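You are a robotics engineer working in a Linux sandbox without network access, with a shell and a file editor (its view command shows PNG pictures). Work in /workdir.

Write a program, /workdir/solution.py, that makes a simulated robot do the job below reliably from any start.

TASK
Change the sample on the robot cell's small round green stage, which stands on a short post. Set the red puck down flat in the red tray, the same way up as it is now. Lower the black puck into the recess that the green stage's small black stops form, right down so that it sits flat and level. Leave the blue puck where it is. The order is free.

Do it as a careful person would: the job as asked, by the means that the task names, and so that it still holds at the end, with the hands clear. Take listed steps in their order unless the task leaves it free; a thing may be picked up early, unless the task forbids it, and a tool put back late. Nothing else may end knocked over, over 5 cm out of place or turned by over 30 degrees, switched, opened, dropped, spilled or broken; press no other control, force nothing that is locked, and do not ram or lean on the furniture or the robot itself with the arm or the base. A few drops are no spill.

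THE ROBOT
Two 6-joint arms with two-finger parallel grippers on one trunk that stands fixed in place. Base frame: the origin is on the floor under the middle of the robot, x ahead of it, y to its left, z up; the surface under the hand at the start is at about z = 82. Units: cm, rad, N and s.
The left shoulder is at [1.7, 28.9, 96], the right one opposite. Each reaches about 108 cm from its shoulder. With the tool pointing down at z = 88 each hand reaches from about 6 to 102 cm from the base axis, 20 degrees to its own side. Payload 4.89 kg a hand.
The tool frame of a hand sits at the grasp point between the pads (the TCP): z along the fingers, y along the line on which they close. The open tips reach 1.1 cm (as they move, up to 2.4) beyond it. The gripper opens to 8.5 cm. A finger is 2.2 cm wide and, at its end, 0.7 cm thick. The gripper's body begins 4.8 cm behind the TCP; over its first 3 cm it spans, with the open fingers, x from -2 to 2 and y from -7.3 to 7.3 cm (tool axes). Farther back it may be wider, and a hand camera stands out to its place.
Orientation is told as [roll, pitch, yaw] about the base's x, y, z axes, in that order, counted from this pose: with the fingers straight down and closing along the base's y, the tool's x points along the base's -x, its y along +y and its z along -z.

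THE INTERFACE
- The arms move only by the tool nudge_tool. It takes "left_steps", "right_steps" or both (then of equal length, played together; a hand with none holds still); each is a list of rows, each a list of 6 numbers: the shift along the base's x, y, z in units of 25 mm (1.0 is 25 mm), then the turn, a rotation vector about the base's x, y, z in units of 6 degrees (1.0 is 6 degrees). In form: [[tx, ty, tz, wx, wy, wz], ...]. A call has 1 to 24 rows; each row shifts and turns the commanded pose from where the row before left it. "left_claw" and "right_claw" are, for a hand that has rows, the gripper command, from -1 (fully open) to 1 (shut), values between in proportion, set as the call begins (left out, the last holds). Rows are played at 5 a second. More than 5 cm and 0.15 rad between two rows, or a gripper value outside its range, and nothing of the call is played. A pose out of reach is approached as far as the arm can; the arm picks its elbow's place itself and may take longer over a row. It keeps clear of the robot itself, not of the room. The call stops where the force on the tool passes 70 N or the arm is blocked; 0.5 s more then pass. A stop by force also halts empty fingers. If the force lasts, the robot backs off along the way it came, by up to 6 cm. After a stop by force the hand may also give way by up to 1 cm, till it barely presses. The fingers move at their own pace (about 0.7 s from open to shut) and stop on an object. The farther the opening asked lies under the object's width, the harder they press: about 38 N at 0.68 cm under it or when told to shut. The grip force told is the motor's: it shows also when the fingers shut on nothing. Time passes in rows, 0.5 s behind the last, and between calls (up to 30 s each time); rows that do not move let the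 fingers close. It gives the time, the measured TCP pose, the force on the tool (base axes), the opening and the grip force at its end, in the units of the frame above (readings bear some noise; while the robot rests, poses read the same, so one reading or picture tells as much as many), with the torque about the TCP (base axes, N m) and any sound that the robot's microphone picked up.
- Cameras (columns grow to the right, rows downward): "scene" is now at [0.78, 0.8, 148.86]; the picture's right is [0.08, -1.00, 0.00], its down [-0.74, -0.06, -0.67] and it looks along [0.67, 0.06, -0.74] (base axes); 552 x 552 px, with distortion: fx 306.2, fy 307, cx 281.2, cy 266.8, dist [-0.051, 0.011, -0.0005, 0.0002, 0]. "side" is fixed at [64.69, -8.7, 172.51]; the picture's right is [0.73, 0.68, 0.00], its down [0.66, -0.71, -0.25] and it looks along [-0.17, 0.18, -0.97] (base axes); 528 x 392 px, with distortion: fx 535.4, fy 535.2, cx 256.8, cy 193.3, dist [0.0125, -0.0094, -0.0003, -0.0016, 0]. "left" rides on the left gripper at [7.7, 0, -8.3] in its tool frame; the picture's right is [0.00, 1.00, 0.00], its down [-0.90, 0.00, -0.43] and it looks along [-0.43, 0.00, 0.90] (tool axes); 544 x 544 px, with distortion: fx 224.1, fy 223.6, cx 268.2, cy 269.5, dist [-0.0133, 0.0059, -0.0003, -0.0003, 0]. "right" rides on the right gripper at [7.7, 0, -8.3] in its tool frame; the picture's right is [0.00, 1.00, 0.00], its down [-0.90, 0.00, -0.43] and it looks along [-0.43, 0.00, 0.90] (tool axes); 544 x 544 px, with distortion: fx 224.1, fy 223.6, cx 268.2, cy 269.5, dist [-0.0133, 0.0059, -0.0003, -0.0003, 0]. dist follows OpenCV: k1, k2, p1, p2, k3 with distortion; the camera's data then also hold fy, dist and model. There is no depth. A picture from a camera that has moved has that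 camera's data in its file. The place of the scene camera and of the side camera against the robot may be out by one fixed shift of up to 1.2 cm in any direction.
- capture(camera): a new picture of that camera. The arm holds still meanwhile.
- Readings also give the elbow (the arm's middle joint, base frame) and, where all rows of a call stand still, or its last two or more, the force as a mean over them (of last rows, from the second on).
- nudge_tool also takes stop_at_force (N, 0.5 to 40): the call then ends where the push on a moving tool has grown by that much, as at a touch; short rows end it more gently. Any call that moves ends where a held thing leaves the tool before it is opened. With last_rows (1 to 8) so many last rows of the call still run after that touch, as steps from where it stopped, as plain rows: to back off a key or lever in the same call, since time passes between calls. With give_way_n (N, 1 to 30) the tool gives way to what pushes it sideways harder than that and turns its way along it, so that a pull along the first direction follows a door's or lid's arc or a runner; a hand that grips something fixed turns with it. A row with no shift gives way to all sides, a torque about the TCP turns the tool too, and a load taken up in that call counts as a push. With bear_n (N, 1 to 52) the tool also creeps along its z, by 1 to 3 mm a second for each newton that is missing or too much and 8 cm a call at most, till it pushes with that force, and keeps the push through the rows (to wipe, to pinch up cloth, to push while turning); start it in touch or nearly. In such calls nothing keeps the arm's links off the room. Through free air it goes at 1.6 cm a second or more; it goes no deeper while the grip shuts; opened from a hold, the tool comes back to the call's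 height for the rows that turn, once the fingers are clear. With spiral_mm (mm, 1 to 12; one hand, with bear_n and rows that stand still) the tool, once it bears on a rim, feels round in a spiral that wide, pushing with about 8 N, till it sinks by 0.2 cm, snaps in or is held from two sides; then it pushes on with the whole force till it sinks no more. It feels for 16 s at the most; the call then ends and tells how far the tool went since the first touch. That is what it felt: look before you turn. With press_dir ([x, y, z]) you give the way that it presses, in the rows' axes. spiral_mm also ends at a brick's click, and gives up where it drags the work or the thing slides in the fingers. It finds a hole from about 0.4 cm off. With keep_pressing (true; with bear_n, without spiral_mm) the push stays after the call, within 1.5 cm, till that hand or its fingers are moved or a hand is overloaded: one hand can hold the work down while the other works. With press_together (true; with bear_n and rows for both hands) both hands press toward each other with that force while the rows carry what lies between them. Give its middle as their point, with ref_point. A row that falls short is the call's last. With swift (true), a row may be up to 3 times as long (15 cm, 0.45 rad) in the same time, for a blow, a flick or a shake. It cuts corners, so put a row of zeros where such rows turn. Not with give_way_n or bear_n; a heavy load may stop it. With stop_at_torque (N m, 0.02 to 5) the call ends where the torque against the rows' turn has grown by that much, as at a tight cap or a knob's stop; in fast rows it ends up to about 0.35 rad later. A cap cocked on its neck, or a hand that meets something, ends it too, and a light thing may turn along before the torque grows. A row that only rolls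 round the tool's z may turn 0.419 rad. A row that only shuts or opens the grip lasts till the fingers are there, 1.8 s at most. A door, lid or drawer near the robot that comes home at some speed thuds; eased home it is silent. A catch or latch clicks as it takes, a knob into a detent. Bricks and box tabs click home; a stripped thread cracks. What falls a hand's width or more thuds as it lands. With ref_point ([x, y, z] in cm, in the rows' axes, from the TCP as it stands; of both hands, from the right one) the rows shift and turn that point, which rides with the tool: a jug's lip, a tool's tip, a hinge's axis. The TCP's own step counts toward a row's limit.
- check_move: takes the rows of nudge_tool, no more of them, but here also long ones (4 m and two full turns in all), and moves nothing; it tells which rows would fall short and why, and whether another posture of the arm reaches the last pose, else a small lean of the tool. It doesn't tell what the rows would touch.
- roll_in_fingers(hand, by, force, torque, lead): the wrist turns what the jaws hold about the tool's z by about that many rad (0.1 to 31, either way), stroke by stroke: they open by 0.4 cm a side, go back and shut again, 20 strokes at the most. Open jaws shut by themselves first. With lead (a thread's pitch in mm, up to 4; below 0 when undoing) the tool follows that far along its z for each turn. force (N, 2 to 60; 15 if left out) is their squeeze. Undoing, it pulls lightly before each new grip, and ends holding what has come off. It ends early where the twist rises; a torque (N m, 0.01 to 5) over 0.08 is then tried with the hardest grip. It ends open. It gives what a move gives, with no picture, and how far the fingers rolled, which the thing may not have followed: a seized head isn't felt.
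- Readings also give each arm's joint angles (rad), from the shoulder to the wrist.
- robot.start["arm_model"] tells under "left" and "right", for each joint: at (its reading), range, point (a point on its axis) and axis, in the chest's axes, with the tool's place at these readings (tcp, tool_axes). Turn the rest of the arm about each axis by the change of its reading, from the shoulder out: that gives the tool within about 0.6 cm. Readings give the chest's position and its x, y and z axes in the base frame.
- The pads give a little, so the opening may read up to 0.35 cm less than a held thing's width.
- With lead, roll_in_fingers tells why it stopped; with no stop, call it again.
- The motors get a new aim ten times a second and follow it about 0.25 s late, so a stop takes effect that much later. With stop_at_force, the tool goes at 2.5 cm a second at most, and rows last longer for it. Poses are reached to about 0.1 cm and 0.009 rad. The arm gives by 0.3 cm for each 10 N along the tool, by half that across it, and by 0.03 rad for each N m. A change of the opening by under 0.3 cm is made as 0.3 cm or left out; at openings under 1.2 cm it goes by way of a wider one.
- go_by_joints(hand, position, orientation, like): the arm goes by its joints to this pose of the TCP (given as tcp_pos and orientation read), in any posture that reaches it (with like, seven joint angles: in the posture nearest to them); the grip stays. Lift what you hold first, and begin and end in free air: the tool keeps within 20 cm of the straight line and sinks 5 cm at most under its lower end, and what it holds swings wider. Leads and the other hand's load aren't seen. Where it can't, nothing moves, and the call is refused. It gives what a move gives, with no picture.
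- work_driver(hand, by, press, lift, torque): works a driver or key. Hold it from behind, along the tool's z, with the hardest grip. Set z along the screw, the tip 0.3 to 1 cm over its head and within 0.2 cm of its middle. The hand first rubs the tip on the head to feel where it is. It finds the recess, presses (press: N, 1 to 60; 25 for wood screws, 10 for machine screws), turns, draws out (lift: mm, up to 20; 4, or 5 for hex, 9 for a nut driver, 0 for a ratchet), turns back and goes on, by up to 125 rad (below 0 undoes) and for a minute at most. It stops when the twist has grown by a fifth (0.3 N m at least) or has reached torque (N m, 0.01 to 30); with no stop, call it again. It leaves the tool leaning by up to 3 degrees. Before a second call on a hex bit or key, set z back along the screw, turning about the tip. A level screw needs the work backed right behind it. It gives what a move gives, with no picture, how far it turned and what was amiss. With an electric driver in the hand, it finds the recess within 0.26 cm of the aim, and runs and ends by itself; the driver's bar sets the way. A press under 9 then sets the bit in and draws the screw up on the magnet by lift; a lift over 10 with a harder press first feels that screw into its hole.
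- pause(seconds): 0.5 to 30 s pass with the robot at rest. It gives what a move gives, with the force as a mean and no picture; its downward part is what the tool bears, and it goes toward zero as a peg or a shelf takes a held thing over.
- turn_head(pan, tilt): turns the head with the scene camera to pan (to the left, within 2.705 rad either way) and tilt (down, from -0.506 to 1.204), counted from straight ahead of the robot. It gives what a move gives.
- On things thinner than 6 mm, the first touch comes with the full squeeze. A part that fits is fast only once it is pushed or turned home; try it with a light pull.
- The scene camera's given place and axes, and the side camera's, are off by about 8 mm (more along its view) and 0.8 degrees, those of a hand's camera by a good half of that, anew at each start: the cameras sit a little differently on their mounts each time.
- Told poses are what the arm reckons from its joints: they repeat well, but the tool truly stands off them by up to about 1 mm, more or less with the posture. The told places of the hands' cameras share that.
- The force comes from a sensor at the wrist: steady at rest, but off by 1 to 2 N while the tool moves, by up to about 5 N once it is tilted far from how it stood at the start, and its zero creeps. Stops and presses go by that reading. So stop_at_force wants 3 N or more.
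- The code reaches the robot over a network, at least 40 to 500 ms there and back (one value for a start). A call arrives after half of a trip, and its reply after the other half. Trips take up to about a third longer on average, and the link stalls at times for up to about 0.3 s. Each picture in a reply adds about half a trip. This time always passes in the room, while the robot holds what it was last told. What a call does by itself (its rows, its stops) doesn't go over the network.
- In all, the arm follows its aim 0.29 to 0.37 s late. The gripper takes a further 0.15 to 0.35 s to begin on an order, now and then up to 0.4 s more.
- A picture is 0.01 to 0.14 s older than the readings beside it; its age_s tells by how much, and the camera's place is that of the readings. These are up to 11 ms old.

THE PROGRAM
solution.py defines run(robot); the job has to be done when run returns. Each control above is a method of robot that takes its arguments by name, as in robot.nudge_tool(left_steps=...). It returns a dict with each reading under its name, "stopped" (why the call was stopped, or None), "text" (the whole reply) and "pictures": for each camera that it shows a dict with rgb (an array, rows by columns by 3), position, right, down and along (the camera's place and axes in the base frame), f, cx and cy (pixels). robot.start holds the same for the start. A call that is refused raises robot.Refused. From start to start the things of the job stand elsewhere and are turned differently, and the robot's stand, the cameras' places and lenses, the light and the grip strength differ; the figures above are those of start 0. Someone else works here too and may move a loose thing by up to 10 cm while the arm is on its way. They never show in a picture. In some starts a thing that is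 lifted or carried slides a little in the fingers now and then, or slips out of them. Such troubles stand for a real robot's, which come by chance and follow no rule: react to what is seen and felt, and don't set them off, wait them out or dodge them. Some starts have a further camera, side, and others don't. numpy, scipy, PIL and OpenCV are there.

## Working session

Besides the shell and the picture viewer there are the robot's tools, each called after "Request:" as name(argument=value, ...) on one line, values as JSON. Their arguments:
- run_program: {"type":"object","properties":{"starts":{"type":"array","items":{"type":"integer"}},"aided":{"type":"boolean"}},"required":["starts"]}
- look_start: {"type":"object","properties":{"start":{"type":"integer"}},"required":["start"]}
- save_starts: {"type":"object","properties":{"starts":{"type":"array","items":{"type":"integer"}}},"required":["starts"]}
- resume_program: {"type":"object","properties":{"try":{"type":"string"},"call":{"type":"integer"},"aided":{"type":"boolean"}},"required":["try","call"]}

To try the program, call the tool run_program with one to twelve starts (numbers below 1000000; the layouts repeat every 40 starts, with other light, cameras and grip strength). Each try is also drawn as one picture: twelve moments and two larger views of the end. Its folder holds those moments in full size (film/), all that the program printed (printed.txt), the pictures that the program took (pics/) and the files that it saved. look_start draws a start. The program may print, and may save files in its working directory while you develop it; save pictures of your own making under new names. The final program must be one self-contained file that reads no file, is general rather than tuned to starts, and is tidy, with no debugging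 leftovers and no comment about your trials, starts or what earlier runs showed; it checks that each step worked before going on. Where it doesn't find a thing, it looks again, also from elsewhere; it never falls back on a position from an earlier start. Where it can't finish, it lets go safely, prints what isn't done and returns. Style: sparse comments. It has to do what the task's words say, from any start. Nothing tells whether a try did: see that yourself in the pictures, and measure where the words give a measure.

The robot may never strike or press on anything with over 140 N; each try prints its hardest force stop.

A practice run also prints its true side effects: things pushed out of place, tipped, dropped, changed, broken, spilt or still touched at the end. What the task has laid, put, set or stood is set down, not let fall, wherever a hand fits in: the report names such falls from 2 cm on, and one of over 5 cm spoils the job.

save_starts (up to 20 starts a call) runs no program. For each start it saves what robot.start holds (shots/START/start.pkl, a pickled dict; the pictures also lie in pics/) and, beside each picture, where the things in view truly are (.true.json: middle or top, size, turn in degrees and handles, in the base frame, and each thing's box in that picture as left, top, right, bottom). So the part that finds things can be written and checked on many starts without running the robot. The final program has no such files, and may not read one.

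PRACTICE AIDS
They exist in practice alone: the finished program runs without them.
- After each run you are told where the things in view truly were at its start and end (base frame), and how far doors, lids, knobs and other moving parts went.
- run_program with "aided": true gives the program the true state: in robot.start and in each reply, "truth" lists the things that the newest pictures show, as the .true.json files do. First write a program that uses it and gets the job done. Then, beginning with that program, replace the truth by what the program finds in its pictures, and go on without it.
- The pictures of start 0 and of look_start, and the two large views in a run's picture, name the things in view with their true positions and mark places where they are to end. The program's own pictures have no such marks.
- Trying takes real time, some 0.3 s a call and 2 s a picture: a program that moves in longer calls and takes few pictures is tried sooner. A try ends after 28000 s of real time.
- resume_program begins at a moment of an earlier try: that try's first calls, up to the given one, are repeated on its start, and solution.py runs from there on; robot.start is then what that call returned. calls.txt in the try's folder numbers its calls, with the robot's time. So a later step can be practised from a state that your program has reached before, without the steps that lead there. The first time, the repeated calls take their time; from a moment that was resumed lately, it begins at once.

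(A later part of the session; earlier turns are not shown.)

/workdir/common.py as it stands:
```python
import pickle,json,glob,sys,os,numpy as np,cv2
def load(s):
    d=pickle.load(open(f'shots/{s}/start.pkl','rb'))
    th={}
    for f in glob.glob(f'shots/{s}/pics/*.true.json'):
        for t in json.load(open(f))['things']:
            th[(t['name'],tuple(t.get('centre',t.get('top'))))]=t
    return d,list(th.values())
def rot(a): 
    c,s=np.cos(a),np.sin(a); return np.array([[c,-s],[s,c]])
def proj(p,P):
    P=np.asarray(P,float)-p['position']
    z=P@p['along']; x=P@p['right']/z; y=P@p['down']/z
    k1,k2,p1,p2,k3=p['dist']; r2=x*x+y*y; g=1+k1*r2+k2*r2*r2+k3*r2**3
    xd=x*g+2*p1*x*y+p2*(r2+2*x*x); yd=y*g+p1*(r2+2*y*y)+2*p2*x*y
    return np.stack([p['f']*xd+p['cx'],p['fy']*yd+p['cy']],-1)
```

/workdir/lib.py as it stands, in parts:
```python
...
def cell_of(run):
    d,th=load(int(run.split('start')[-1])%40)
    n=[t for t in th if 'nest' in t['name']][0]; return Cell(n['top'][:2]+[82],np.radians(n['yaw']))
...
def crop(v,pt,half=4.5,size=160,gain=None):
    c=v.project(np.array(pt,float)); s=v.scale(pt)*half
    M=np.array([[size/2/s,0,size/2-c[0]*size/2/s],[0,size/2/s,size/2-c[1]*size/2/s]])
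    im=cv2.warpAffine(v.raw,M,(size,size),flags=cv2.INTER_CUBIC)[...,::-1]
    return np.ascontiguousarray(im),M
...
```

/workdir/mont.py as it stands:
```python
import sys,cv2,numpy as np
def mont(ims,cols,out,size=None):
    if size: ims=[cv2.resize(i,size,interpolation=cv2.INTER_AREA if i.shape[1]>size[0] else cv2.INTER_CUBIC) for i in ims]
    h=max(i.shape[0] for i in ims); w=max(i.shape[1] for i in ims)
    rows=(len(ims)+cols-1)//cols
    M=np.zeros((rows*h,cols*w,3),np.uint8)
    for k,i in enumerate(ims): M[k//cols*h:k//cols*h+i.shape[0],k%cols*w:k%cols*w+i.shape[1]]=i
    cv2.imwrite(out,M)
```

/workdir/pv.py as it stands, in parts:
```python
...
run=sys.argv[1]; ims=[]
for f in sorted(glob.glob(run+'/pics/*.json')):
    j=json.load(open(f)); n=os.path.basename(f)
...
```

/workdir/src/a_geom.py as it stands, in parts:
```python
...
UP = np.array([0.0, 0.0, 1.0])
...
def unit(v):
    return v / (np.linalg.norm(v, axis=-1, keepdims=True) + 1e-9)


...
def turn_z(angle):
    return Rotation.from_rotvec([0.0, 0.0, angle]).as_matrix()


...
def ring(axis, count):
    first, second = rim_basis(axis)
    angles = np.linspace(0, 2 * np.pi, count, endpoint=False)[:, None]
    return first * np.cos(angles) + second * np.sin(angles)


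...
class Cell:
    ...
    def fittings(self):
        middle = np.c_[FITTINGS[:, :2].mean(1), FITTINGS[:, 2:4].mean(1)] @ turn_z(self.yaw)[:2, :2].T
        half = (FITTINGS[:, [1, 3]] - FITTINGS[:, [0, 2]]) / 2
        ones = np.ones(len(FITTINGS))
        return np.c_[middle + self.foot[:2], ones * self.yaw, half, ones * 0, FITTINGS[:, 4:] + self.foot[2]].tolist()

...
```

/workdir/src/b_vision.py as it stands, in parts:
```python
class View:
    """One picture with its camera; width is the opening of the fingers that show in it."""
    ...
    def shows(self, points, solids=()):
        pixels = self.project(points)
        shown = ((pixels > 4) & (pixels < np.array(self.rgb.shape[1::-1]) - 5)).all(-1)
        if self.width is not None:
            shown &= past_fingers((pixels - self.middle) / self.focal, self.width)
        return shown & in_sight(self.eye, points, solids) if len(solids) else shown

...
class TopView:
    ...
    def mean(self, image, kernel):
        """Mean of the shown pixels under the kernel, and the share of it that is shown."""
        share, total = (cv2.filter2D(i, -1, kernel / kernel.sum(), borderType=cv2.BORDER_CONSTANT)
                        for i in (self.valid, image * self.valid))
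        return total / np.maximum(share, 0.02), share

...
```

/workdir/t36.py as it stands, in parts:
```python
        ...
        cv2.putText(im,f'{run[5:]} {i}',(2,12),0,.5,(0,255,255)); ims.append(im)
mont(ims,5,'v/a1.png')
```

Request:
run_program(starts=[1000,1001,1002,1003,1004,1005,1006,1007,1008,1009,1010,1011])

```text
start 1000: the program ran to its end; ended at 138 s after 73 calls; force stops 0; side effects: none; picture: runs/031_start1000/film.png
truly, at the start (base frame, cm): round workpiece middle [71.0, 4.8, 91.2], turned -5.0 degrees; reject tray top [63.9, -9.6, 82.4], turned 85.0 degrees; round workpiece middle [73.8, -2.2, 83.2], turned 18.0 degrees; first cell pick-up nest top [71.0, 4.8, 90.0], turned -5.0 degrees; reject tray middle [63.9, -9.6, 83.2], turned 85.0 degrees; first cell motors button middle [35.5, 22.4, 76.5], slid to -0.0 (shut 0.0, open 0.4); first cell teach button middle [35.0, 16.9, 76.5], slid to -0.0 (shut 0.0, open 0.4); first cell master button middle [36.6, 8.5, 76.5], slid to -0.0 (shut 0.0, open 0.4); first cell emergency stop middle [30.3, 9.0, 78.8], slid to 0.0 (shut 0.0, open 1.0); first cell home button middle [27.5, 23.1, 76.5], slid to -0.0 (shut 0.0, open 0.4); first cell jog plus button middle [27.9, 28.6, 76.5], slid to -0.0 (shut 0.0, open 0.4); first cell start button middle [27.0, 17.6, 76.5], slid to -0.0 (shut 0.0, open 0.4); first cell jog minus button middle [28.4, 33.6, 76.5], slid to -0.0 (shut 0.0, open 0.4); round workpiece middle [79.2, -12.4, 83.2], turned 20.0 degrees; first robot wrist middle [84.0, 25.4, 143.0], turned to 0.0 degrees (shut -100.0, open 30.0)
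truly, at the end (base frame, cm): round workpiece middle [63.7, -9.6, 83.6], turned -46.0 degrees; reject tray top [63.9, -9.6, 82.4], turned 85.0 degrees; round workpiece middle [71.0, 4.8, 91.2], turned 18.0 degrees; first cell pick-up nest top [71.0, 4.8, 90.0], turned -5.0 degrees
truly, parts that move: first cell motors button slides from 0 (shut) to 4 (open) mm: -0 at the start, -0 to -0 on the way, -0 at the end; first cell teach button slides from 0 (shut) to 4 (open) mm: -0 at the start, -0 to -0 on the way, -0 at the end; first cell master button slides from 0 (shut) to 4 (open) mm: -0 at the start, -0 to -0 on the way, -0 at the end; first cell emergency stop slides from 0 (shut) to 10 (open) mm: 0 at the start, 0 to 0 on the way, 0 at the end; first cell home button slides from 0 (shut) to 4 (open) mm: -0 at the start, -0 to -0 on the way, -0 at the end; first cell jog plus button slides from 0 (shut) to 4 (open) mm: -0 at the start, -0 to -0 on the way, -0 at the end; first cell start button slides from 0 (shut) to 4 (open) mm: -0 at the start, -0 to -0 on the way, -0 at the end; first cell jog minus button slides from 0 (shut) to 4 (open) mm: -0 at the start, -0 to -0 on the way, -0 at the end
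The red puck sits flat in the red tray.
The black puck sits flat in the recess of the stage.

start 1001: the program ran to its end; ended at 151 s after 78 calls; force stops 0; side effects: none; picture: runs/031_start1001/film.png
truly, at the start (base frame, cm): round workpiece middle [73.2, 0.4, 91.2], turned 1.0 degrees; reject tray top [67.5, -14.5, 82.4], turned 91.0 degrees; round workpiece middle [83.9, -7.0, 83.2], turned 112.0 degrees; first cell pick-up nest top [73.2, 0.4, 90.0], turned 1.0 degrees; reject tray middle [67.5, -14.5, 83.2], turned 91.0 degrees; first robot wrist middle [84.1, 22.2, 143.0], turned to 0.0 degrees (shut -100.0, open 30.0); first cell motors button middle [36.1, 14.5, 76.5], slid to -0.0 (shut 0.0, open 0.4); first cell teach button middle [36.2, 9.0, 76.5], slid to -0.0 (shut 0.0, open 0.4)
truly, at the end (base frame, cm): round workpiece middle [67.4, -14.5, 83.6], turned 75.0 degrees; reject tray top [67.5, -14.5, 82.4], turned 91.0 degrees; round workpiece middle [73.2, 0.4, 91.2], turned 112.0 degrees; first cell pick-up nest top [73.2, 0.4, 90.0], turned 1.0 degrees
truly, parts that move: first robot wrist turns from -100 (shut) to 30 (open) degrees: 0 at the start, 0 to 0 on the way, 0 at the end; first cell motors button slides from 0 (shut) to 4 (open) mm: -0 at the start, -0 to -0 on the way, -0 at the end; first cell teach button slides from 0 (shut) to 4 (open) mm: -0 at the start, -0 to -0 on the way, -0 at the end; first robot turret turns from -70 (shut) to 70 (open) degrees: 0 at the start, 0 to 0 on the way, 0 at the end; first cell master button slides from 0 (shut) to 4 (open) mm: -0 at the start, -0 to -0 on the way, -0 at the end; first cell emergency stop slides from 0 (shut) to 10 (open) mm: 0 at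 the start, 0 to 0 on the way, 0 at the end; first cell jog plus button slides from 0 (shut) to 4 (open) mm: -0 at the start, -0 to -0 on the way, -0 at the end; first cell home button slides from 0 (shut) to 4 (open) mm: -0 at the start, -0 to -0 on the way, -0 at the end
The red puck sits flat in the red tray.
The black puck sits flat in the recess of the stage.

start 1002: the program ran to its end; ended at 186 s after 76 calls; force stops 0; side effects: none; picture: runs/031_start1002/film.png
truly, at the start (base frame, cm): round workpiece middle [72.3, 16.2, 91.2], turned 3.0 degrees; reject tray top [67.2, 1.0, 82.4], turned 93.0 degrees; round workpiece middle [87.7, -6.6, 83.2], turned 177.0 degrees; first cell pick-up nest top [72.3, 16.2, 90.0], turned 3.0 degrees; first cell teach button middle [34.9, 23.2, 76.5], slid to -0.0 (shut 0.0, open 0.4); first cell motors button middle [34.6, 28.7, 76.5], slid to -0.0 (shut 0.0, open 0.4); first cell master button middle [37.7, 15.1, 76.5], slid to -0.0 (shut 0.0, open 0.4); first cell emergency stop middle [31.4, 14.7, 78.8], slid to 0.0 (shut 0.0, open 1.0); reject tray middle [67.2, 1.0, 83.2], turned 93.0 degrees
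truly, at the end (base frame, cm): round workpiece middle [67.0, 1.1, 83.6], turned -36.0 degrees; reject tray top [67.2, 1.0, 82.4], turned 93.0 degrees; round workpiece middle [72.2, 16.2, 91.2], turned 177.0 degrees; first cell pick-up nest top [72.3, 16.2, 90.0], turned 3.0 degrees
truly, parts that move: first cell teach button slides from 0 (shut) to 4 (open) mm: -0 at the start, -0 to -0 on the way, -0 at the end; first cell motors button slides from 0 (shut) to 4 (open) mm: -0 at the start, -0 to -0 on the way, -0 at the end; first cell master button slides from 0 (shut) to 4 (open) mm: -0 at the start, -0 to -0 on the way, -0 at the end; first cell emergency stop slides from 0 (shut) to 10 (open) mm: 0 at the start, 0 to 0 on the way, 0 at the end; first robot turret turns from -70 (shut) to 70 (open) degrees: 0 at the start, 0 to 0 on the way, 0 at the end
The red puck sits flat in the red tray.
The black puck sits flat in the recess of the stage.

start 1003: the program ran to its end; ended at 322 s after 138 calls; force stops 0; side effects: none; picture: runs/031_start1003/film.png
truly, at the start (base frame, cm): round workpiece middle [74.7, 7.0, 91.2], turned 4.0 degrees; reject tray top [69.8, -8.2, 82.4], turned 94.0 degrees; round workpiece middle [81.3, -16.7, 83.2], turned 126.0 degrees; first cell pick-up nest top [74.7, 7.0, 90.0], turned 4.0 degrees; reject tray middle [69.8, -8.2, 83.2], turned 94.0 degrees; first cell motors button middle [37.0, 19.2, 76.5], slid to -0.0 (shut 0.0, open 0.4); first cell teach button middle [37.3, 13.7, 76.5], slid to -0.0 (shut 0.0, open 0.4); first robot wrist middle [84.6, 29.3, 143.0], turned to 0.0 degrees (shut -100.0, open 30.0); first cell master button middle [40.1, 5.6, 76.5], slid to -0.0 (shut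 0.0, open 0.4); first cell emergency stop middle [33.8, 5.2, 78.8], slid to 0.0 (shut 0.0, open 1.0)
truly, at the end (base frame, cm): round workpiece middle [69.9, -8.2, 83.6], turned 109.0 degrees; reject tray top [69.8, -8.2, 82.4], turned 94.0 degrees; round workpiece middle [74.7, 7.0, 91.2], turned 48.0 degrees; first cell pick-up nest top [74.7, 7.0, 90.0], turned 4.0 degrees
truly, parts that move: first cell motors button slides from 0 (shut) to 4 (open) mm: -0 at the start, -0 to -0 on the way, -0 at the end; first cell teach button slides from 0 (shut) to 4 (open) mm: -0 at the start, -0 to -0 on the way, -0 at the end; first robot wrist turns from -100 (shut) to 30 (open) degrees: 0 at the start, 0 to 0 on the way, 0 at the end; first cell master button slides from 0 (shut) to 4 (open) mm: -0 at the start, -0 to -0 on the way, -0 at the end; first cell emergency stop slides from 0 (shut) to 10 (open) mm: 0 at the start, 0 to 0 on the way, 0 at the end; first robot turret turns from -70 (shut) to 70 (open) degrees: 0 at the start, 0 to 0 on the way, 0 at the end; first cell start button slides from 0 (shut) to 4 (open) mm: -0 at the start, -0 to -0 on the way, -0 at the end; first cell jog plus button slides from 0 (shut) to 4 (open) mm: -0 at the start, -0 to -0 on the way, -0 at the end
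Starting over with the red puck: the left hand did not arrive: stopped in row 8 (left hand): the held thing left the tool.
Starting over with the black puck: the fingers missed the black puck.
Starting over with the black puck: the left hand did not arrive: stopped in row 6 (left hand): the held thing left the tool.
The red puck sits flat in the red tray.
The black puck sits flat in the recess of the stage.

start 1004: the program ran to its end; ended at 205 s after 98 calls; force stops 0; side effects: none; picture: runs/031_start1004/film.png
truly, at the start (base frame, cm): round workpiece middle [73.6, 3.1, 91.2], turned 5.0 degrees; reject tray top [69.0, -12.3, 82.4], turned 95.0 degrees; round workpiece middle [85.4, -4.6, 83.2], turned 72.0 degrees; first cell pick-up nest top [73.6, 3.1, 90.0], turned 5.0 degrees; reject tray middle [69.0, -12.3, 83.2], turned 95.0 degrees; first robot wrist middle [83.0, 25.5, 143.0], turned to 0.0 degrees (shut -100.0, open 30.0); round workpiece middle [84.6, -12.5, 83.2], turned 30.0 degrees; first cell motors button middle [35.6, 14.5, 76.5], slid to -0.0 (shut 0.0, open 0.4); first cell teach button middle [36.1, 9.0, 76.5], slid to -0.0 (shut 0.0, open 0.4)
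truly, at the end (base frame, cm): round workpiece middle [69.0, -12.4, 83.6], turned 88.0 degrees; reject tray top [69.0, -12.3, 82.4], turned 95.0 degrees; round workpiece middle [73.6, 3.0, 91.2], turned 73.0 degrees; first cell pick-up nest top [73.6, 3.1, 90.0], turned 5.0 degrees
truly, parts that move: first robot wrist turns from -100 (shut) to 30 (open) degrees: 0 at the start, 0 to 0 on the way, 0 at the end; first cell motors button slides from 0 (shut) to 4 (open) mm: -0 at the start, -0 to -0 on the way, -0 at the end; first cell teach button slides from 0 (shut) to 4 (open) mm: -0 at the start, -0 to -0 on the way, -0 at the end; first robot turret turns from -70 (shut) to 70 (open) degrees: 0 at the start, 0 to 0 on the way, 0 at the end; first cell master button slides from 0 (shut) to 4 (open) mm: -0 at the start, -0 to -0 on the way, -0 at the end; first cell emergency stop slides from 0 (shut) to 10 (open) mm: 0 at the start, 0 to 0 on the way, 0 at the end; first cell jog plus button slides from 0 (shut) to 4 (open) mm: -0 at the start, -0 to -0 on the way, -0 at the end; first cell home button slides from 0 (shut) to 4 (open) mm: -0 at the start, -0 to -0 on the way, -0 at the end
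Starting over with the black puck: the left hand did not arrive: stopped in row 5 (left hand): the held thing left the tool.
The red puck sits flat in the red tray.
The black puck sits flat in the recess of the stage.

start 1005: the program ran to its end; ended at 147 s after 77 calls; force stops 0; side effects: none; picture: runs/031_start1005/film.png
truly, at the start (base frame, cm): round workpiece middle [72.3, 6.0, 91.2], turned 4.0 degrees; reject tray top [67.4, -9.3, 82.4], turned 94.0 degrees; round workpiece middle [84.5, -1.7, 83.2], turned -61.0 degrees; first cell pick-up nest top [72.3, 6.0, 90.0], turned 4.0 degrees; first robot wrist middle [82.0, 28.3, 143.0], turned to 0.0 degrees (shut -100.0, open 30.0); reject tray middle [67.4, -9.3, 83.2], turned 94.0 degrees; first cell motors button middle [34.5, 18.0, 76.5], slid to -0.0 (shut 0.0, open 0.4); first cell teach button middle [34.8, 12.5, 76.5], slid to -0.0 (shut 0.0, open 0.4); first cell master button middle [37.7, 4.4, 76.5], slid to -0.0 (shut 0.0, open 0.4)
truly, at the end (base frame, cm): round workpiece middle [67.4, -9.3, 83.6], turned -36.0 degrees; reject tray top [67.4, -9.3, 82.4], turned 94.0 degrees; round workpiece middle [72.2, 5.9, 91.2], turned -61.0 degrees; first cell pick-up nest top [72.3, 6.0, 90.0], turned 4.0 degrees
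truly, parts that move: first robot wrist turns from -100 (shut) to 30 (open) degrees: 0 at the start, 0 to 0 on the way, 0 at the end; first cell motors button slides from 0 (shut) to 4 (open) mm: -0 at the start, -0 to -0 on the way, -0 at the end; first cell teach button slides from 0 (shut) to 4 (open) mm: -0 at the start, -0 to -0 on the way, -0 at the end; first cell master button slides from 0 (shut) to 4 (open) mm: -0 at the start, -0 to -0 on the way, -0 at the end; first robot turret turns from -70 (shut) to 70 (open) degrees: 0 at the start, 0 to 0 on the way, 0 at the end; first cell emergency stop slides from 0 (shut) to 10 (open) mm: 0 at the start, 0 to 0 on the way, 0 at the end; first cell start button slides from 0 (shut) to 4 (open) mm: -0 at the start, -0 to -0 on the way, -0 at the end
The red puck sits flat in the red tray.
The black puck sits flat in the recess of the stage.

start 1006: the program ran to its end; ended at 155 s after 75 calls; force stops 0; side effects: none; picture: runs/031_start1006/film.png
truly, at the start (base frame, cm): round workpiece middle [73.7, -8.4, 91.2], turned -5.0 degrees; reject tray top [66.7, -22.8, 82.4], turned 85.0 degrees; round workpiece middle [76.2, -16.3, 83.2], turned -24.0 degrees; first cell pick-up nest top [73.7, -8.4, 90.0], turned -5.0 degrees; first cell motors button middle [38.1, 9.0, 76.5], slid to -0.0 (shut 0.0, open 0.4); reject tray middle [66.7, -22.8, 83.2], turned 85.0 degrees; first cell teach button middle [37.7, 3.6, 76.5], slid to -0.0 (shut 0.0, open 0.4); first cell jog minus button middle [30.9, 20.1, 76.5], slid to -0.0 (shut 0.0, open 0.4); first cell jog plus button middle [30.6, 15.1, 76.5], slid to -0.0 (shut 0.0, open 0.4); first cell home button middle [30.1, 9.7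, 76.5], slid to -0.0 (shut 0.0, open 0.4); first cell axis switch middle [31.0, 27.1, 77.1], turned to 0.0 degrees (shut 0.0, open 120.0); first cell master button middle [39.3, -4.9, 76.5], slid to -0.0 (shut 0.0, open 0.4); first robot wrist middle [86.7, 12.2, 143.0], turned to 0.0 degrees (shut -100.0, open 30.0)
truly, at the end (base frame, cm): round workpiece middle [66.5, -22.9, 83.6], turned 66.0 degrees; reject tray top [66.7, -22.8, 82.4], turned 85.0 degrees; round workpiece middle [73.7, -8.4, 91.2], turned -23.0 degrees; first cell pick-up nest top [73.7, -8.4, 90.0], turned -5.0 degrees
truly, parts that move: first cell motors button slides from 0 (shut) to 4 (open) mm: -0 at the start, -0 to -0 on the way, -0 at the end; first cell teach button slides from 0 (shut) to 4 (open) mm: -0 at the start, -0 to -0 on the way, -0 at the end; first cell jog minus button slides from 0 (shut) to 4 (open) mm: -0 at the start, -0 to -0 on the way, -0 at the end; first cell jog plus button slides from 0 (shut) to 4 (open) mm: -0 at the start, -0 to -0 on the way, -0 at the end; first cell home button slides from 0 (shut) to 4 (open) mm: -0 at the start, -0 to -0 on the way, -0 at the end; first cell axis switch turns from 0 (shut) to 120 (open) degrees: 0 at the start, 0 to 0 on the way, 0 at the end; first cell master button slides from 0 (shut) to 4 (open) mm: -0 at the start, -0 to -0 on the way, -0 at the end; first robot wrist turns from -100 (shut) to 30 (open) degrees: 0 at the start, 0 to 0 on the way, 0 at the end
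The red puck sits flat in the red tray.
The black puck sits flat in the recess of the stage.

start 1007: the program ran to its end; ended at 528 s after 225 calls; force stops 0; side effects: none; picture: runs/031_start1007/film.png
truly, at the start (base frame, cm): round workpiece middle [72.3, 1.2, 91.2], turned -3.0 degrees; reject tray top [65.8, -13.4, 82.4], turned 87.0 degrees; round workpiece middle [80.8, -23.2, 83.2], turned -169.0 degrees; first cell pick-up nest top [72.3, 1.2, 90.0], turned -3.0 degrees; reject tray middle [65.8, -13.4, 83.2], turned 87.0 degrees; first cell teach button middle [35.9, 12.0, 76.5], slid to -0.0 (shut 0.0, open 0.4); first cell motors button middle [36.1, 17.4, 76.5], slid to -0.0 (shut 0.0, open 0.4); first cell master button middle [37.8, 3.6, 76.5], slid to -0.0 (shut 0.0, open 0.4); round workpiece middle [81.2, -15.6, 83.2], turned 22.0 degrees; first cell emergency stop middle [31.5, 3.8, 78.8], slid to 0.0 (shut 0.0, open 1.0); first robot wrist middle [84.5, 22.3, 143.0], turned to 0.0 degrees (shut -100.0, open 30.0); first cell start button middle [27.9, 12.3, 76.5], slid to -0.0 (shut 0.0, open 0.4); first cell home button middle [28.1, 17.8, 76.5], slid to -0.0 (shut 0.0, open 0.4)
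truly, at the end (base frame, cm): round workpiece middle [65.8, -13.6, 83.6], turned -49.0 degrees; reject tray top [65.9, -13.4, 82.4], turned 87.0 degrees; round workpiece middle [72.3, 1.2, 91.2], turned 165.0 degrees; first cell pick-up nest top [72.3, 1.2, 90.0], turned -3.0 degrees
truly, parts that move: first cell teach button slides from 0 (shut) to 4 (open) mm: -0 at the start, -0 to -0 on the way, -0 at the end; first cell motors button slides from 0 (shut) to 4 (open) mm: -0 at the start, -0 to -0 on the way, -0 at the end; first cell master button slides from 0 (shut) to 4 (open) mm: -0 at the start, -0 to -0 on the way, -0 at the end; first cell emergency stop slides from 0 (shut) to 10 (open) mm: 0 at the start, 0 to 0 on the way, 0 at the end; first robot wrist turns from -100 (shut) to 30 (open) degrees: 0 at the start, 0 to 0 on the way, 0 at the end; first cell start button slides from 0 (shut) to 4 (open) mm: -0 at the start, -0 to -0 on the way, -0 at the end; first cell home button slides from 0 (shut) to 4 (open) mm: -0 at the start, -0 to -0 on the way, -0 at the end; first robot turret turns from -70 (shut) to 70 (open) degrees: 0 at the start, 0 to 0 on the way, 0 at the end
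Starting over with the red puck: the left hand did not arrive: stopped in row 6 (left hand): the held thing left the tool.
Starting over with the red puck: the left hand did not arrive: stopped in row 8 (left hand): the held thing left the tool.
Starting over with the black puck: the left hand did not arrive: stopped in row 10 (left hand): the held thing left the tool.
The red puck sits flat in the red tray.
The black puck sits flat in the recess of the stage.

start 1008: the program ran to its end; ended at 172 s after 80 calls; force stops 0; side effects: none; picture: runs/031_start1008/film.png
truly, at the start (base frame, cm): round workpiece middle [85.5, 4.6, 91.2], turned -46.0 degrees; reject tray top [70.7, -1.6, 82.4], turned 44.0 degrees; round workpiece middle [82.8, -6.7, 83.2], turned 145.0 degrees; first cell pick-up nest top [85.5, 4.6, 90.0], turned -46.0 degrees; first cell emergency stop middle [57.5, 34.4, 78.8], slid to 0.0 (shut 0.0, open 1.0); first cell master button middle [61.9, 29.9, 76.5], slid to -0.0 (shut 0.0, open 0.4); first cell teach button middle [66.3, 37.4, 76.5], slid to -0.0 (shut 0.0, open 0.4); reject tray middle [70.7, -1.6, 83.2], turned 44.0 degrees; first cell start button middle [60.7, 43.1, 76.5], slid to -0.0 (shut 0.0, open 0.4)
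truly, at the end (base frame, cm): round workpiece middle [70.7, -1.6, 83.6], turned 24.0 degrees; reject tray top [70.7, -1.6, 82.4], turned 44.0 degrees; round workpiece middle [85.5, 4.6, 91.2], turned 154.0 degrees; first cell pick-up nest top [85.5, 4.6, 90.0], turned -46.0 degrees
truly, parts that move: first cell emergency stop slides from 0 (shut) to 10 (open) mm: 0 at the start, 0 to 0 on the way, 0 at the end; first cell master button slides from 0 (shut) to 4 (open) mm: -0 at the start, -0 to -0 on the way, -0 at the end; first cell teach button slides from 0 (shut) to 4 (open) mm: -0 at the start, -0 to -0 on the way, -0 at the end; first cell start button slides from 0 (shut) to 4 (open) mm: -0 at the start, -0 to -0 on the way, -0 at the end; first robot wrist turns from -100 (shut) to 30 (open) degrees: 0 at the start, 0 to 0 on the way, 0 at the end; first cell motors button slides from 0 (shut) to 4 (open) mm: -0 at the start, -0 to -0 on the way, -0 at the end; first robot turret turns from -70 (shut) to 70 (open) degrees: 0 at the start, 0 to 0 on the way, 0 at the end
The red puck sits flat in the red tray.
The black puck sits flat in the recess of the stage.

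start 1009: the program ran to its end; ended at 218 s after 111 calls; force stops 0; side effects: none; picture: runs/031_start1009/film.png
truly, at the start (base frame, cm): round workpiece middle [72.5, -11.7, 91.2], turned -5.0 degrees; reject tray top [65.4, -26.0, 82.4], turned 85.0 degrees; round workpiece middle [74.5, -21.6, 83.2], turned -11.0 degrees; first cell pick-up nest top [72.5, -11.7, 90.0], turned -5.0 degrees; reject tray middle [65.4, -26.0, 83.2], turned 85.0 degrees; first cell motors button middle [36.9, 5.9, 76.5], slid to -0.0 (shut 0.0, open 0.4); first cell teach button middle [36.5, 0.4, 76.5], slid to -0.0 (shut 0.0, open 0.4); round workpiece middle [80.7, -28.8, 83.2], turned 20.0 degrees
truly, at the end (base frame, cm): round workpiece middle [65.3, -26.1, 83.6], turned 95.0 degrees; reject tray top [65.4, -26.0, 82.4], turned 85.0 degrees; round workpiece middle [72.4, -11.7, 91.2], turned -16.0 degrees; first cell pick-up nest top [72.5, -11.7, 90.0], turned -5.0 degrees
truly, parts that move: first cell motors button slides from 0 (shut) to 4 (open) mm: -0 at the start, -0 to -0 on the way, -0 at the end; first cell teach button slides from 0 (shut) to 4 (open) mm: -0 at the start, -0 to -0 on the way, -0 at the end; first robot wrist turns from -100 (shut) to 30 (open) degrees: 0 at the start, 0 to 0 on the way, 0 at the end; first robot turret turns from -70 (shut) to 70 (open) degrees: 0 at the start, 0 to 0 on the way, 0 at the end; first cell master button slides from 0 (shut) to 4 (open) mm: -0 at the start, -0 to -0 on the way, -0 at the end; first cell emergency stop slides from 0 (shut) to 10 (open) mm: 0 at the start, 0 to 0 on the way, 0 at the end; first cell start button slides from 0 (shut) to 4 (open) mm: -0 at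 the start, -0 to -0 on the way, -0 at the end; first cell home button slides from 0 (shut) to 4 (open) mm: -0 at the start, -0 to -0 on the way, -0 at the end
The red puck sits flat in the red tray.
The black puck sits flat in the recess of the stage.

start 1010: the program ran to its end; ended at 166 s after 76 calls; force stops 0; side effects: none; picture: runs/031_start1010/film.png
truly, at the start (base frame, cm): round workpiece middle [71.4, 3.1, 91.2], turned 4.0 degrees; reject tray top [66.5, -12.2, 82.4], turned 94.0 degrees; round workpiece middle [75.5, -9.4, 83.2], turned -71.0 degrees; first cell pick-up nest top [71.4, 3.1, 90.0], turned 4.0 degrees; first robot wrist middle [81.2, 25.4, 143.0], turned to 0.0 degrees (shut -100.0, open 30.0); reject tray middle [66.5, -12.2, 83.2], turned 94.0 degrees; first cell motors button middle [33.6, 15.1, 76.5], slid to -0.0 (shut 0.0, open 0.4); first cell teach button middle [34.0, 9.6, 76.5], slid to -0.0 (shut 0.0, open 0.4)
truly, at the end (base frame, cm): round workpiece middle [66.6, -12.2, 83.6], turned 85.0 degrees; reject tray top [66.5, -12.2, 82.4], turned 94.0 degrees; round workpiece middle [71.4, 3.0, 91.2], turned -71.0 degrees; first cell pick-up nest top [71.4, 3.1, 90.0], turned 4.0 degrees
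truly, parts that move: first robot wrist turns from -100 (shut) to 30 (open) degrees: 0 at the start, 0 to 0 on the way, 0 at the end; first cell motors button slides from 0 (shut) to 4 (open) mm: -0 at the start, -0 to -0 on the way, -0 at the end; first cell teach button slides from 0 (shut) to 4 (open) mm: -0 at the start, -0 to -0 on the way, -0 at the end; first robot turret turns from -70 (shut) to 70 (open) degrees: 0 at the start, 0 to 0 on the way, 0 at the end; first cell master button slides from 0 (shut) to 4 (open) mm: -0 at the start, -0 to -0 on the way, -0 at the end; first cell emergency stop slides from 0 (shut) to 10 (open) mm: 0 at the start, 0 to 0 on the way, 0 at the end; first cell jog plus button slides from 0 (shut) to 4 (open) mm: -0 at the start, -0 to -0 on the way, -0 at the end; first cell home button slides from 0 (shut) to 4 (open) mm: -0 at the start, -0 to -0 on the way, -0 at the end
The red puck sits flat in the red tray.
The black puck sits flat in the recess of the stage.

start 1011: the program ran to its end; ended at 154 s after 79 calls; force stops 0; side effects: none; picture: runs/031_start1011/film.png
truly, at the start (base frame, cm): round workpiece middle [78.4, -1.5, 91.2], turned 6.0 degrees; reject tray top [74.2, -16.9, 82.4], turned 96.0 degrees; round workpiece middle [83.5, -7.9, 83.2], turned -92.0 degrees; first cell pick-up nest top [78.4, -1.5, 90.0], turned 6.0 degrees; first robot wrist middle [87.2, 21.3, 143.0], turned to 0.0 degrees (shut -100.0, open 30.0); reject tray middle [74.2, -16.9, 83.2], turned 96.0 degrees
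truly, at the end (base frame, cm): round workpiece middle [74.4, -17.0, 83.6], turned -24.0 degrees; reject tray top [74.2, -16.9, 82.4], turned 96.0 degrees; round workpiece middle [78.3, -1.5, 91.2], turned -96.0 degrees; first cell pick-up nest top [78.4, -1.5, 90.0], turned 6.0 degrees
truly, parts that move: first robot wrist turns from -100 (shut) to 30 (open) degrees: 0 at the start, 0 to 0 on the way, 0 at the end; first robot turret turns from -70 (shut) to 70 (open) degrees: 0 at the start, 0 to 0 on the way, 0 at the end; first cell master button slides from 0 (shut) to 4 (open) mm: -0 at the start, -0 to -0 on the way, -0 at the end; first cell teach button slides from 0 (shut) to 4 (open) mm: -0 at the start, -0 to -0 on the way, -0 at the end; first cell emergency stop slides from 0 (shut) to 10 (open) mm: 0 at the start, 0 to 0 on the way, 0 at the end; first cell motors button slides from 0 (shut) to 4 (open) mm: -0 at the start, -0 to -0 on the way, -0 at the end; first cell start button slides from 0 (shut) to 4 (open) mm: -0 at the start, -0 to -0 on the way, -0 at the end; first cell jog minus button slides from 0 (shut) to 4 (open) mm: -0 at the start, -0 to -0 on the way, -0 at the end
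The red puck sits flat in the red tray.
The black puck sits flat in the recess of the stage.
```

```bash
cd /workdir && cp solution.py good_031.py && ls runs/031_start1007 runs/031_start1007/pics | tail -8 && cat runs/031_start1007/pics/$(ls runs/031_start1007/pics | grep json | tail -1) | head -c 500; echo; grep -c leant runs/031*/calls.txt | grep -v :0; sed -n 1,3p runs/031_start1009/calls.txt | cut -c1-200
```

```text
254_left.json
254_left.png
257_left.json
257_left.png
260_left.json
260_left.png
262_left.json
262_left.png
{"position": [65.45, 7.01, 103.09], "right": [0.5727, 0.8197, -0.0041], "down": [0.6069, -0.4207, 0.6743], "along": [0.5511, -0.3886, -0.7384], "f": 224.1, "cx": 268.2, "cy": 269.5, "fy": 223.6, "dist": [-0.0133, 0.0059, -0.0003, -0.0003, 0], "model": "radial", "age_s": 0.035}
1 1.5 s nudge_tool
2 4.2 s nudge_tool
3 5.3 s nudge_tool
```

```bash
cd /workdir && cat > fin.py <<'E'
from lib import *
ims=[]
for run in sorted(glob.glob('runs/'+sys.argv[1]+'*')):
    c=cell_of(run); V=[]
    for f in sorted(glob.glob(run+'/pics/*.json'),key=lambda f:int(os.path.basename(f).split('_')[0]))[-7:]:
        p=json.load(open(f)); p['rgb']=cv2.imread(f[:-4]+'png')[...,::-1]; v=View(p,5.5); v.raw=p['rgb']; V.append(v)
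    S=c.fittings()
    for loc,half in (([-5.87,-14.9,1.65],4.6),([0,0,9.25],4.2),([9.7,-16.4,1.25],4.6)):
        pt=c.foot+turn_z(c.yaw)@loc
        v=max(V,key=lambda v:v.shows(pt+ring(UP,8)*2.5,S).mean()**3/np.linalg.norm(pt-v.eye)*(unit(pt-v.eye)@v.axes[:,2]))
        im,M=crop(v,pt,half,150); im=np.uint8(255*(im/255)**.7); cv2.putText(im,run.split('start')[1],(2,12),0,.45,(0,255,255)); ims.append(im)
mont(ims,9,'v/a1.png')
E
python fin.py 031
```

```text
(no output)
```

View /workdir/v/a1.png

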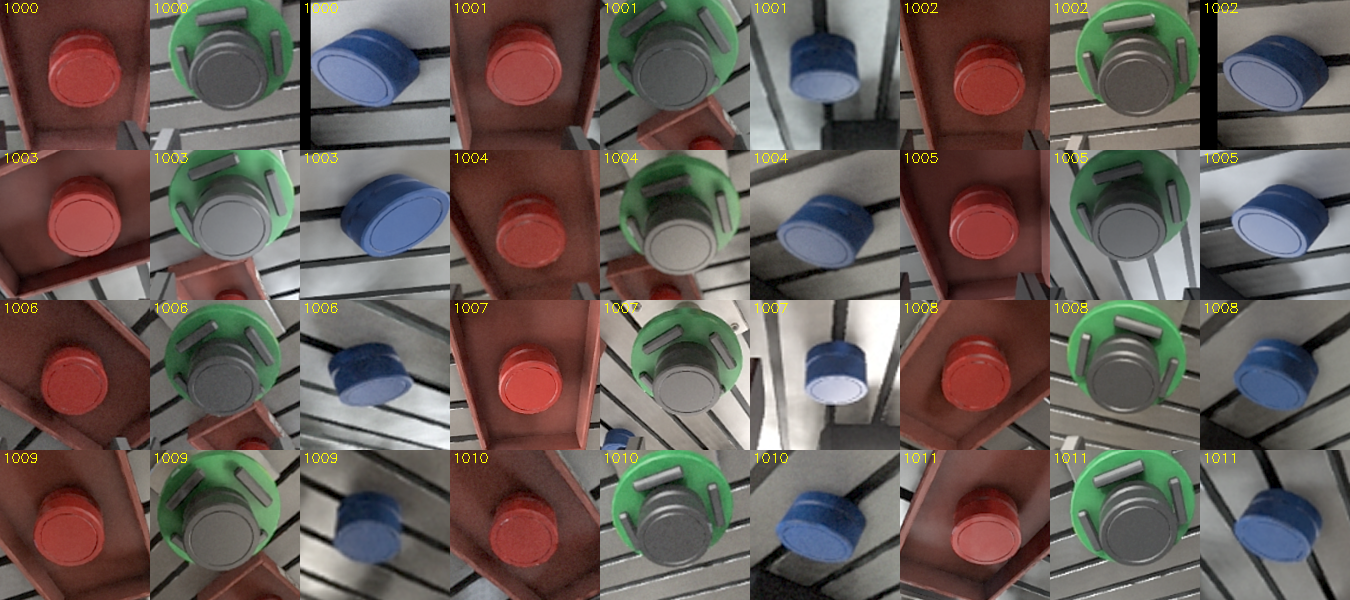

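```bash
cd /workdir && awk 'length>120{print FILENAME":"FNR": "$0}' src/a_geom.py src/b_vision.py src/c_job.py; sed -n 28,36p src/a_geom.py
```

```text
src/a_geom.py:284:         stops = [[*(self.seat + heading(way) * (PUCK_R + RECESS_PLAY + STOP_HALF[0]))[:2], way, *STOP_HALF, 0, z, z + STOP_H]
src/b_vision.py:87:     return (down < 0.64) & ((down < 0.1 + 0.5 * np.maximum(across - inner - 0.15, 0)) | (across < inner + 0.12 * down - 0.02))
src/b_vision.py:200:     shift = offsets[1:-1][best] + np.clip(0.25 * (after - before) / np.maximum(2 * at - before - after, 1e-6), -0.5, 0.5)
src/b_vision.py:297:     return (inner[view.shows(within, screens[:len(solids)])] < 0.3).sum() + (outer[view.shows(beside, screens)] > 0.38).sum() < 5
src/b_vision.py:315:     weights = np.c_[np.where(abs(rim) < flank, 0.6 * slant, far_rim), np.tile(flank / 1.5, 14), np.tile(slant * flank, 6)]
src/b_vision.py:453:     trials = np.r_[before.centre, before.axis] + grid(np.arange(-1.5, 1.5, 0.08), *[np.arange(-0.6, 0.61, 0.1)] * 2) @ freedoms[:3]
src/b_vision.py:456:     puck, merit = max((refine_puck([view], None, start, freedoms, (0.05, 0.04, 0.025, 0.012), cost) for start in starts),
src/c_job.py:106:         return self.hand.clearance(poses, self.hand.width, self.solids() + unseen, self.held.balls() if self.held else ())
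src/c_job.py:212:             spots = np.r_[spots[2::-1], spots[3:], grid([0, -20, 22], [-2, -22, 18], [0])[1:], [[-8, 28, 0], [14, 32, 0]]]
src/c_job.py:285:                 room = hand.clearance(lifted, held.width + play, solids, finger_balls(held.width), 6.0).reshape(3, -1).min(0)
src/c_job.py:286:                 risk = np.where(room > -0.4, 0.3 * np.maximum(1.5 - room, 0) + 3 * np.exp(-np.maximum(room, -1) / 0.2), np.inf)
src/c_job.py:441:         return min(held.placed(*self.hand.frame).centre[2] for held in (before, self.held)) - goal.centre[2] < STOP_H / 2
src/c_job.py:469:             return self.need("tray").inside(foot).min() > 1.0 and puck.tilt < 0.3 and foot[2] < TABLE_Z + TRAY_FLOOR + 0.8
src/c_job.py:536:         print(f"The {colour} puck sits flat {place}." if done[colour] else f"Not done: the {colour} puck is not {place}.")

# The cell's fittings as boxes (x0, x1, y0, y1, foot, top), measured from the foot of the stage;
# x runs along the table's slots, away from the control panel.
SENSORS = [(-17.9, -10.0, 12.2), (-21.3, -20.7, 13.2), (-24.8, 0.1, 11.2), (-17.0, 10.8, 8.2)]
FITTINGS = np.array([
    [-26.3, 40.3, -50.0, -25.8, 0.0, 0.9],      # conveyor: base plate
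    [-8.4, -2.0, -41.0, -28.4, 0.0, 16.2],      # supports and motor
    [2.5, 9.5, -41.0, -28.6, 0.0, 11.0],
    [1.8, 10.4, -41.0, -27.3, 9.8, 18.7],
```

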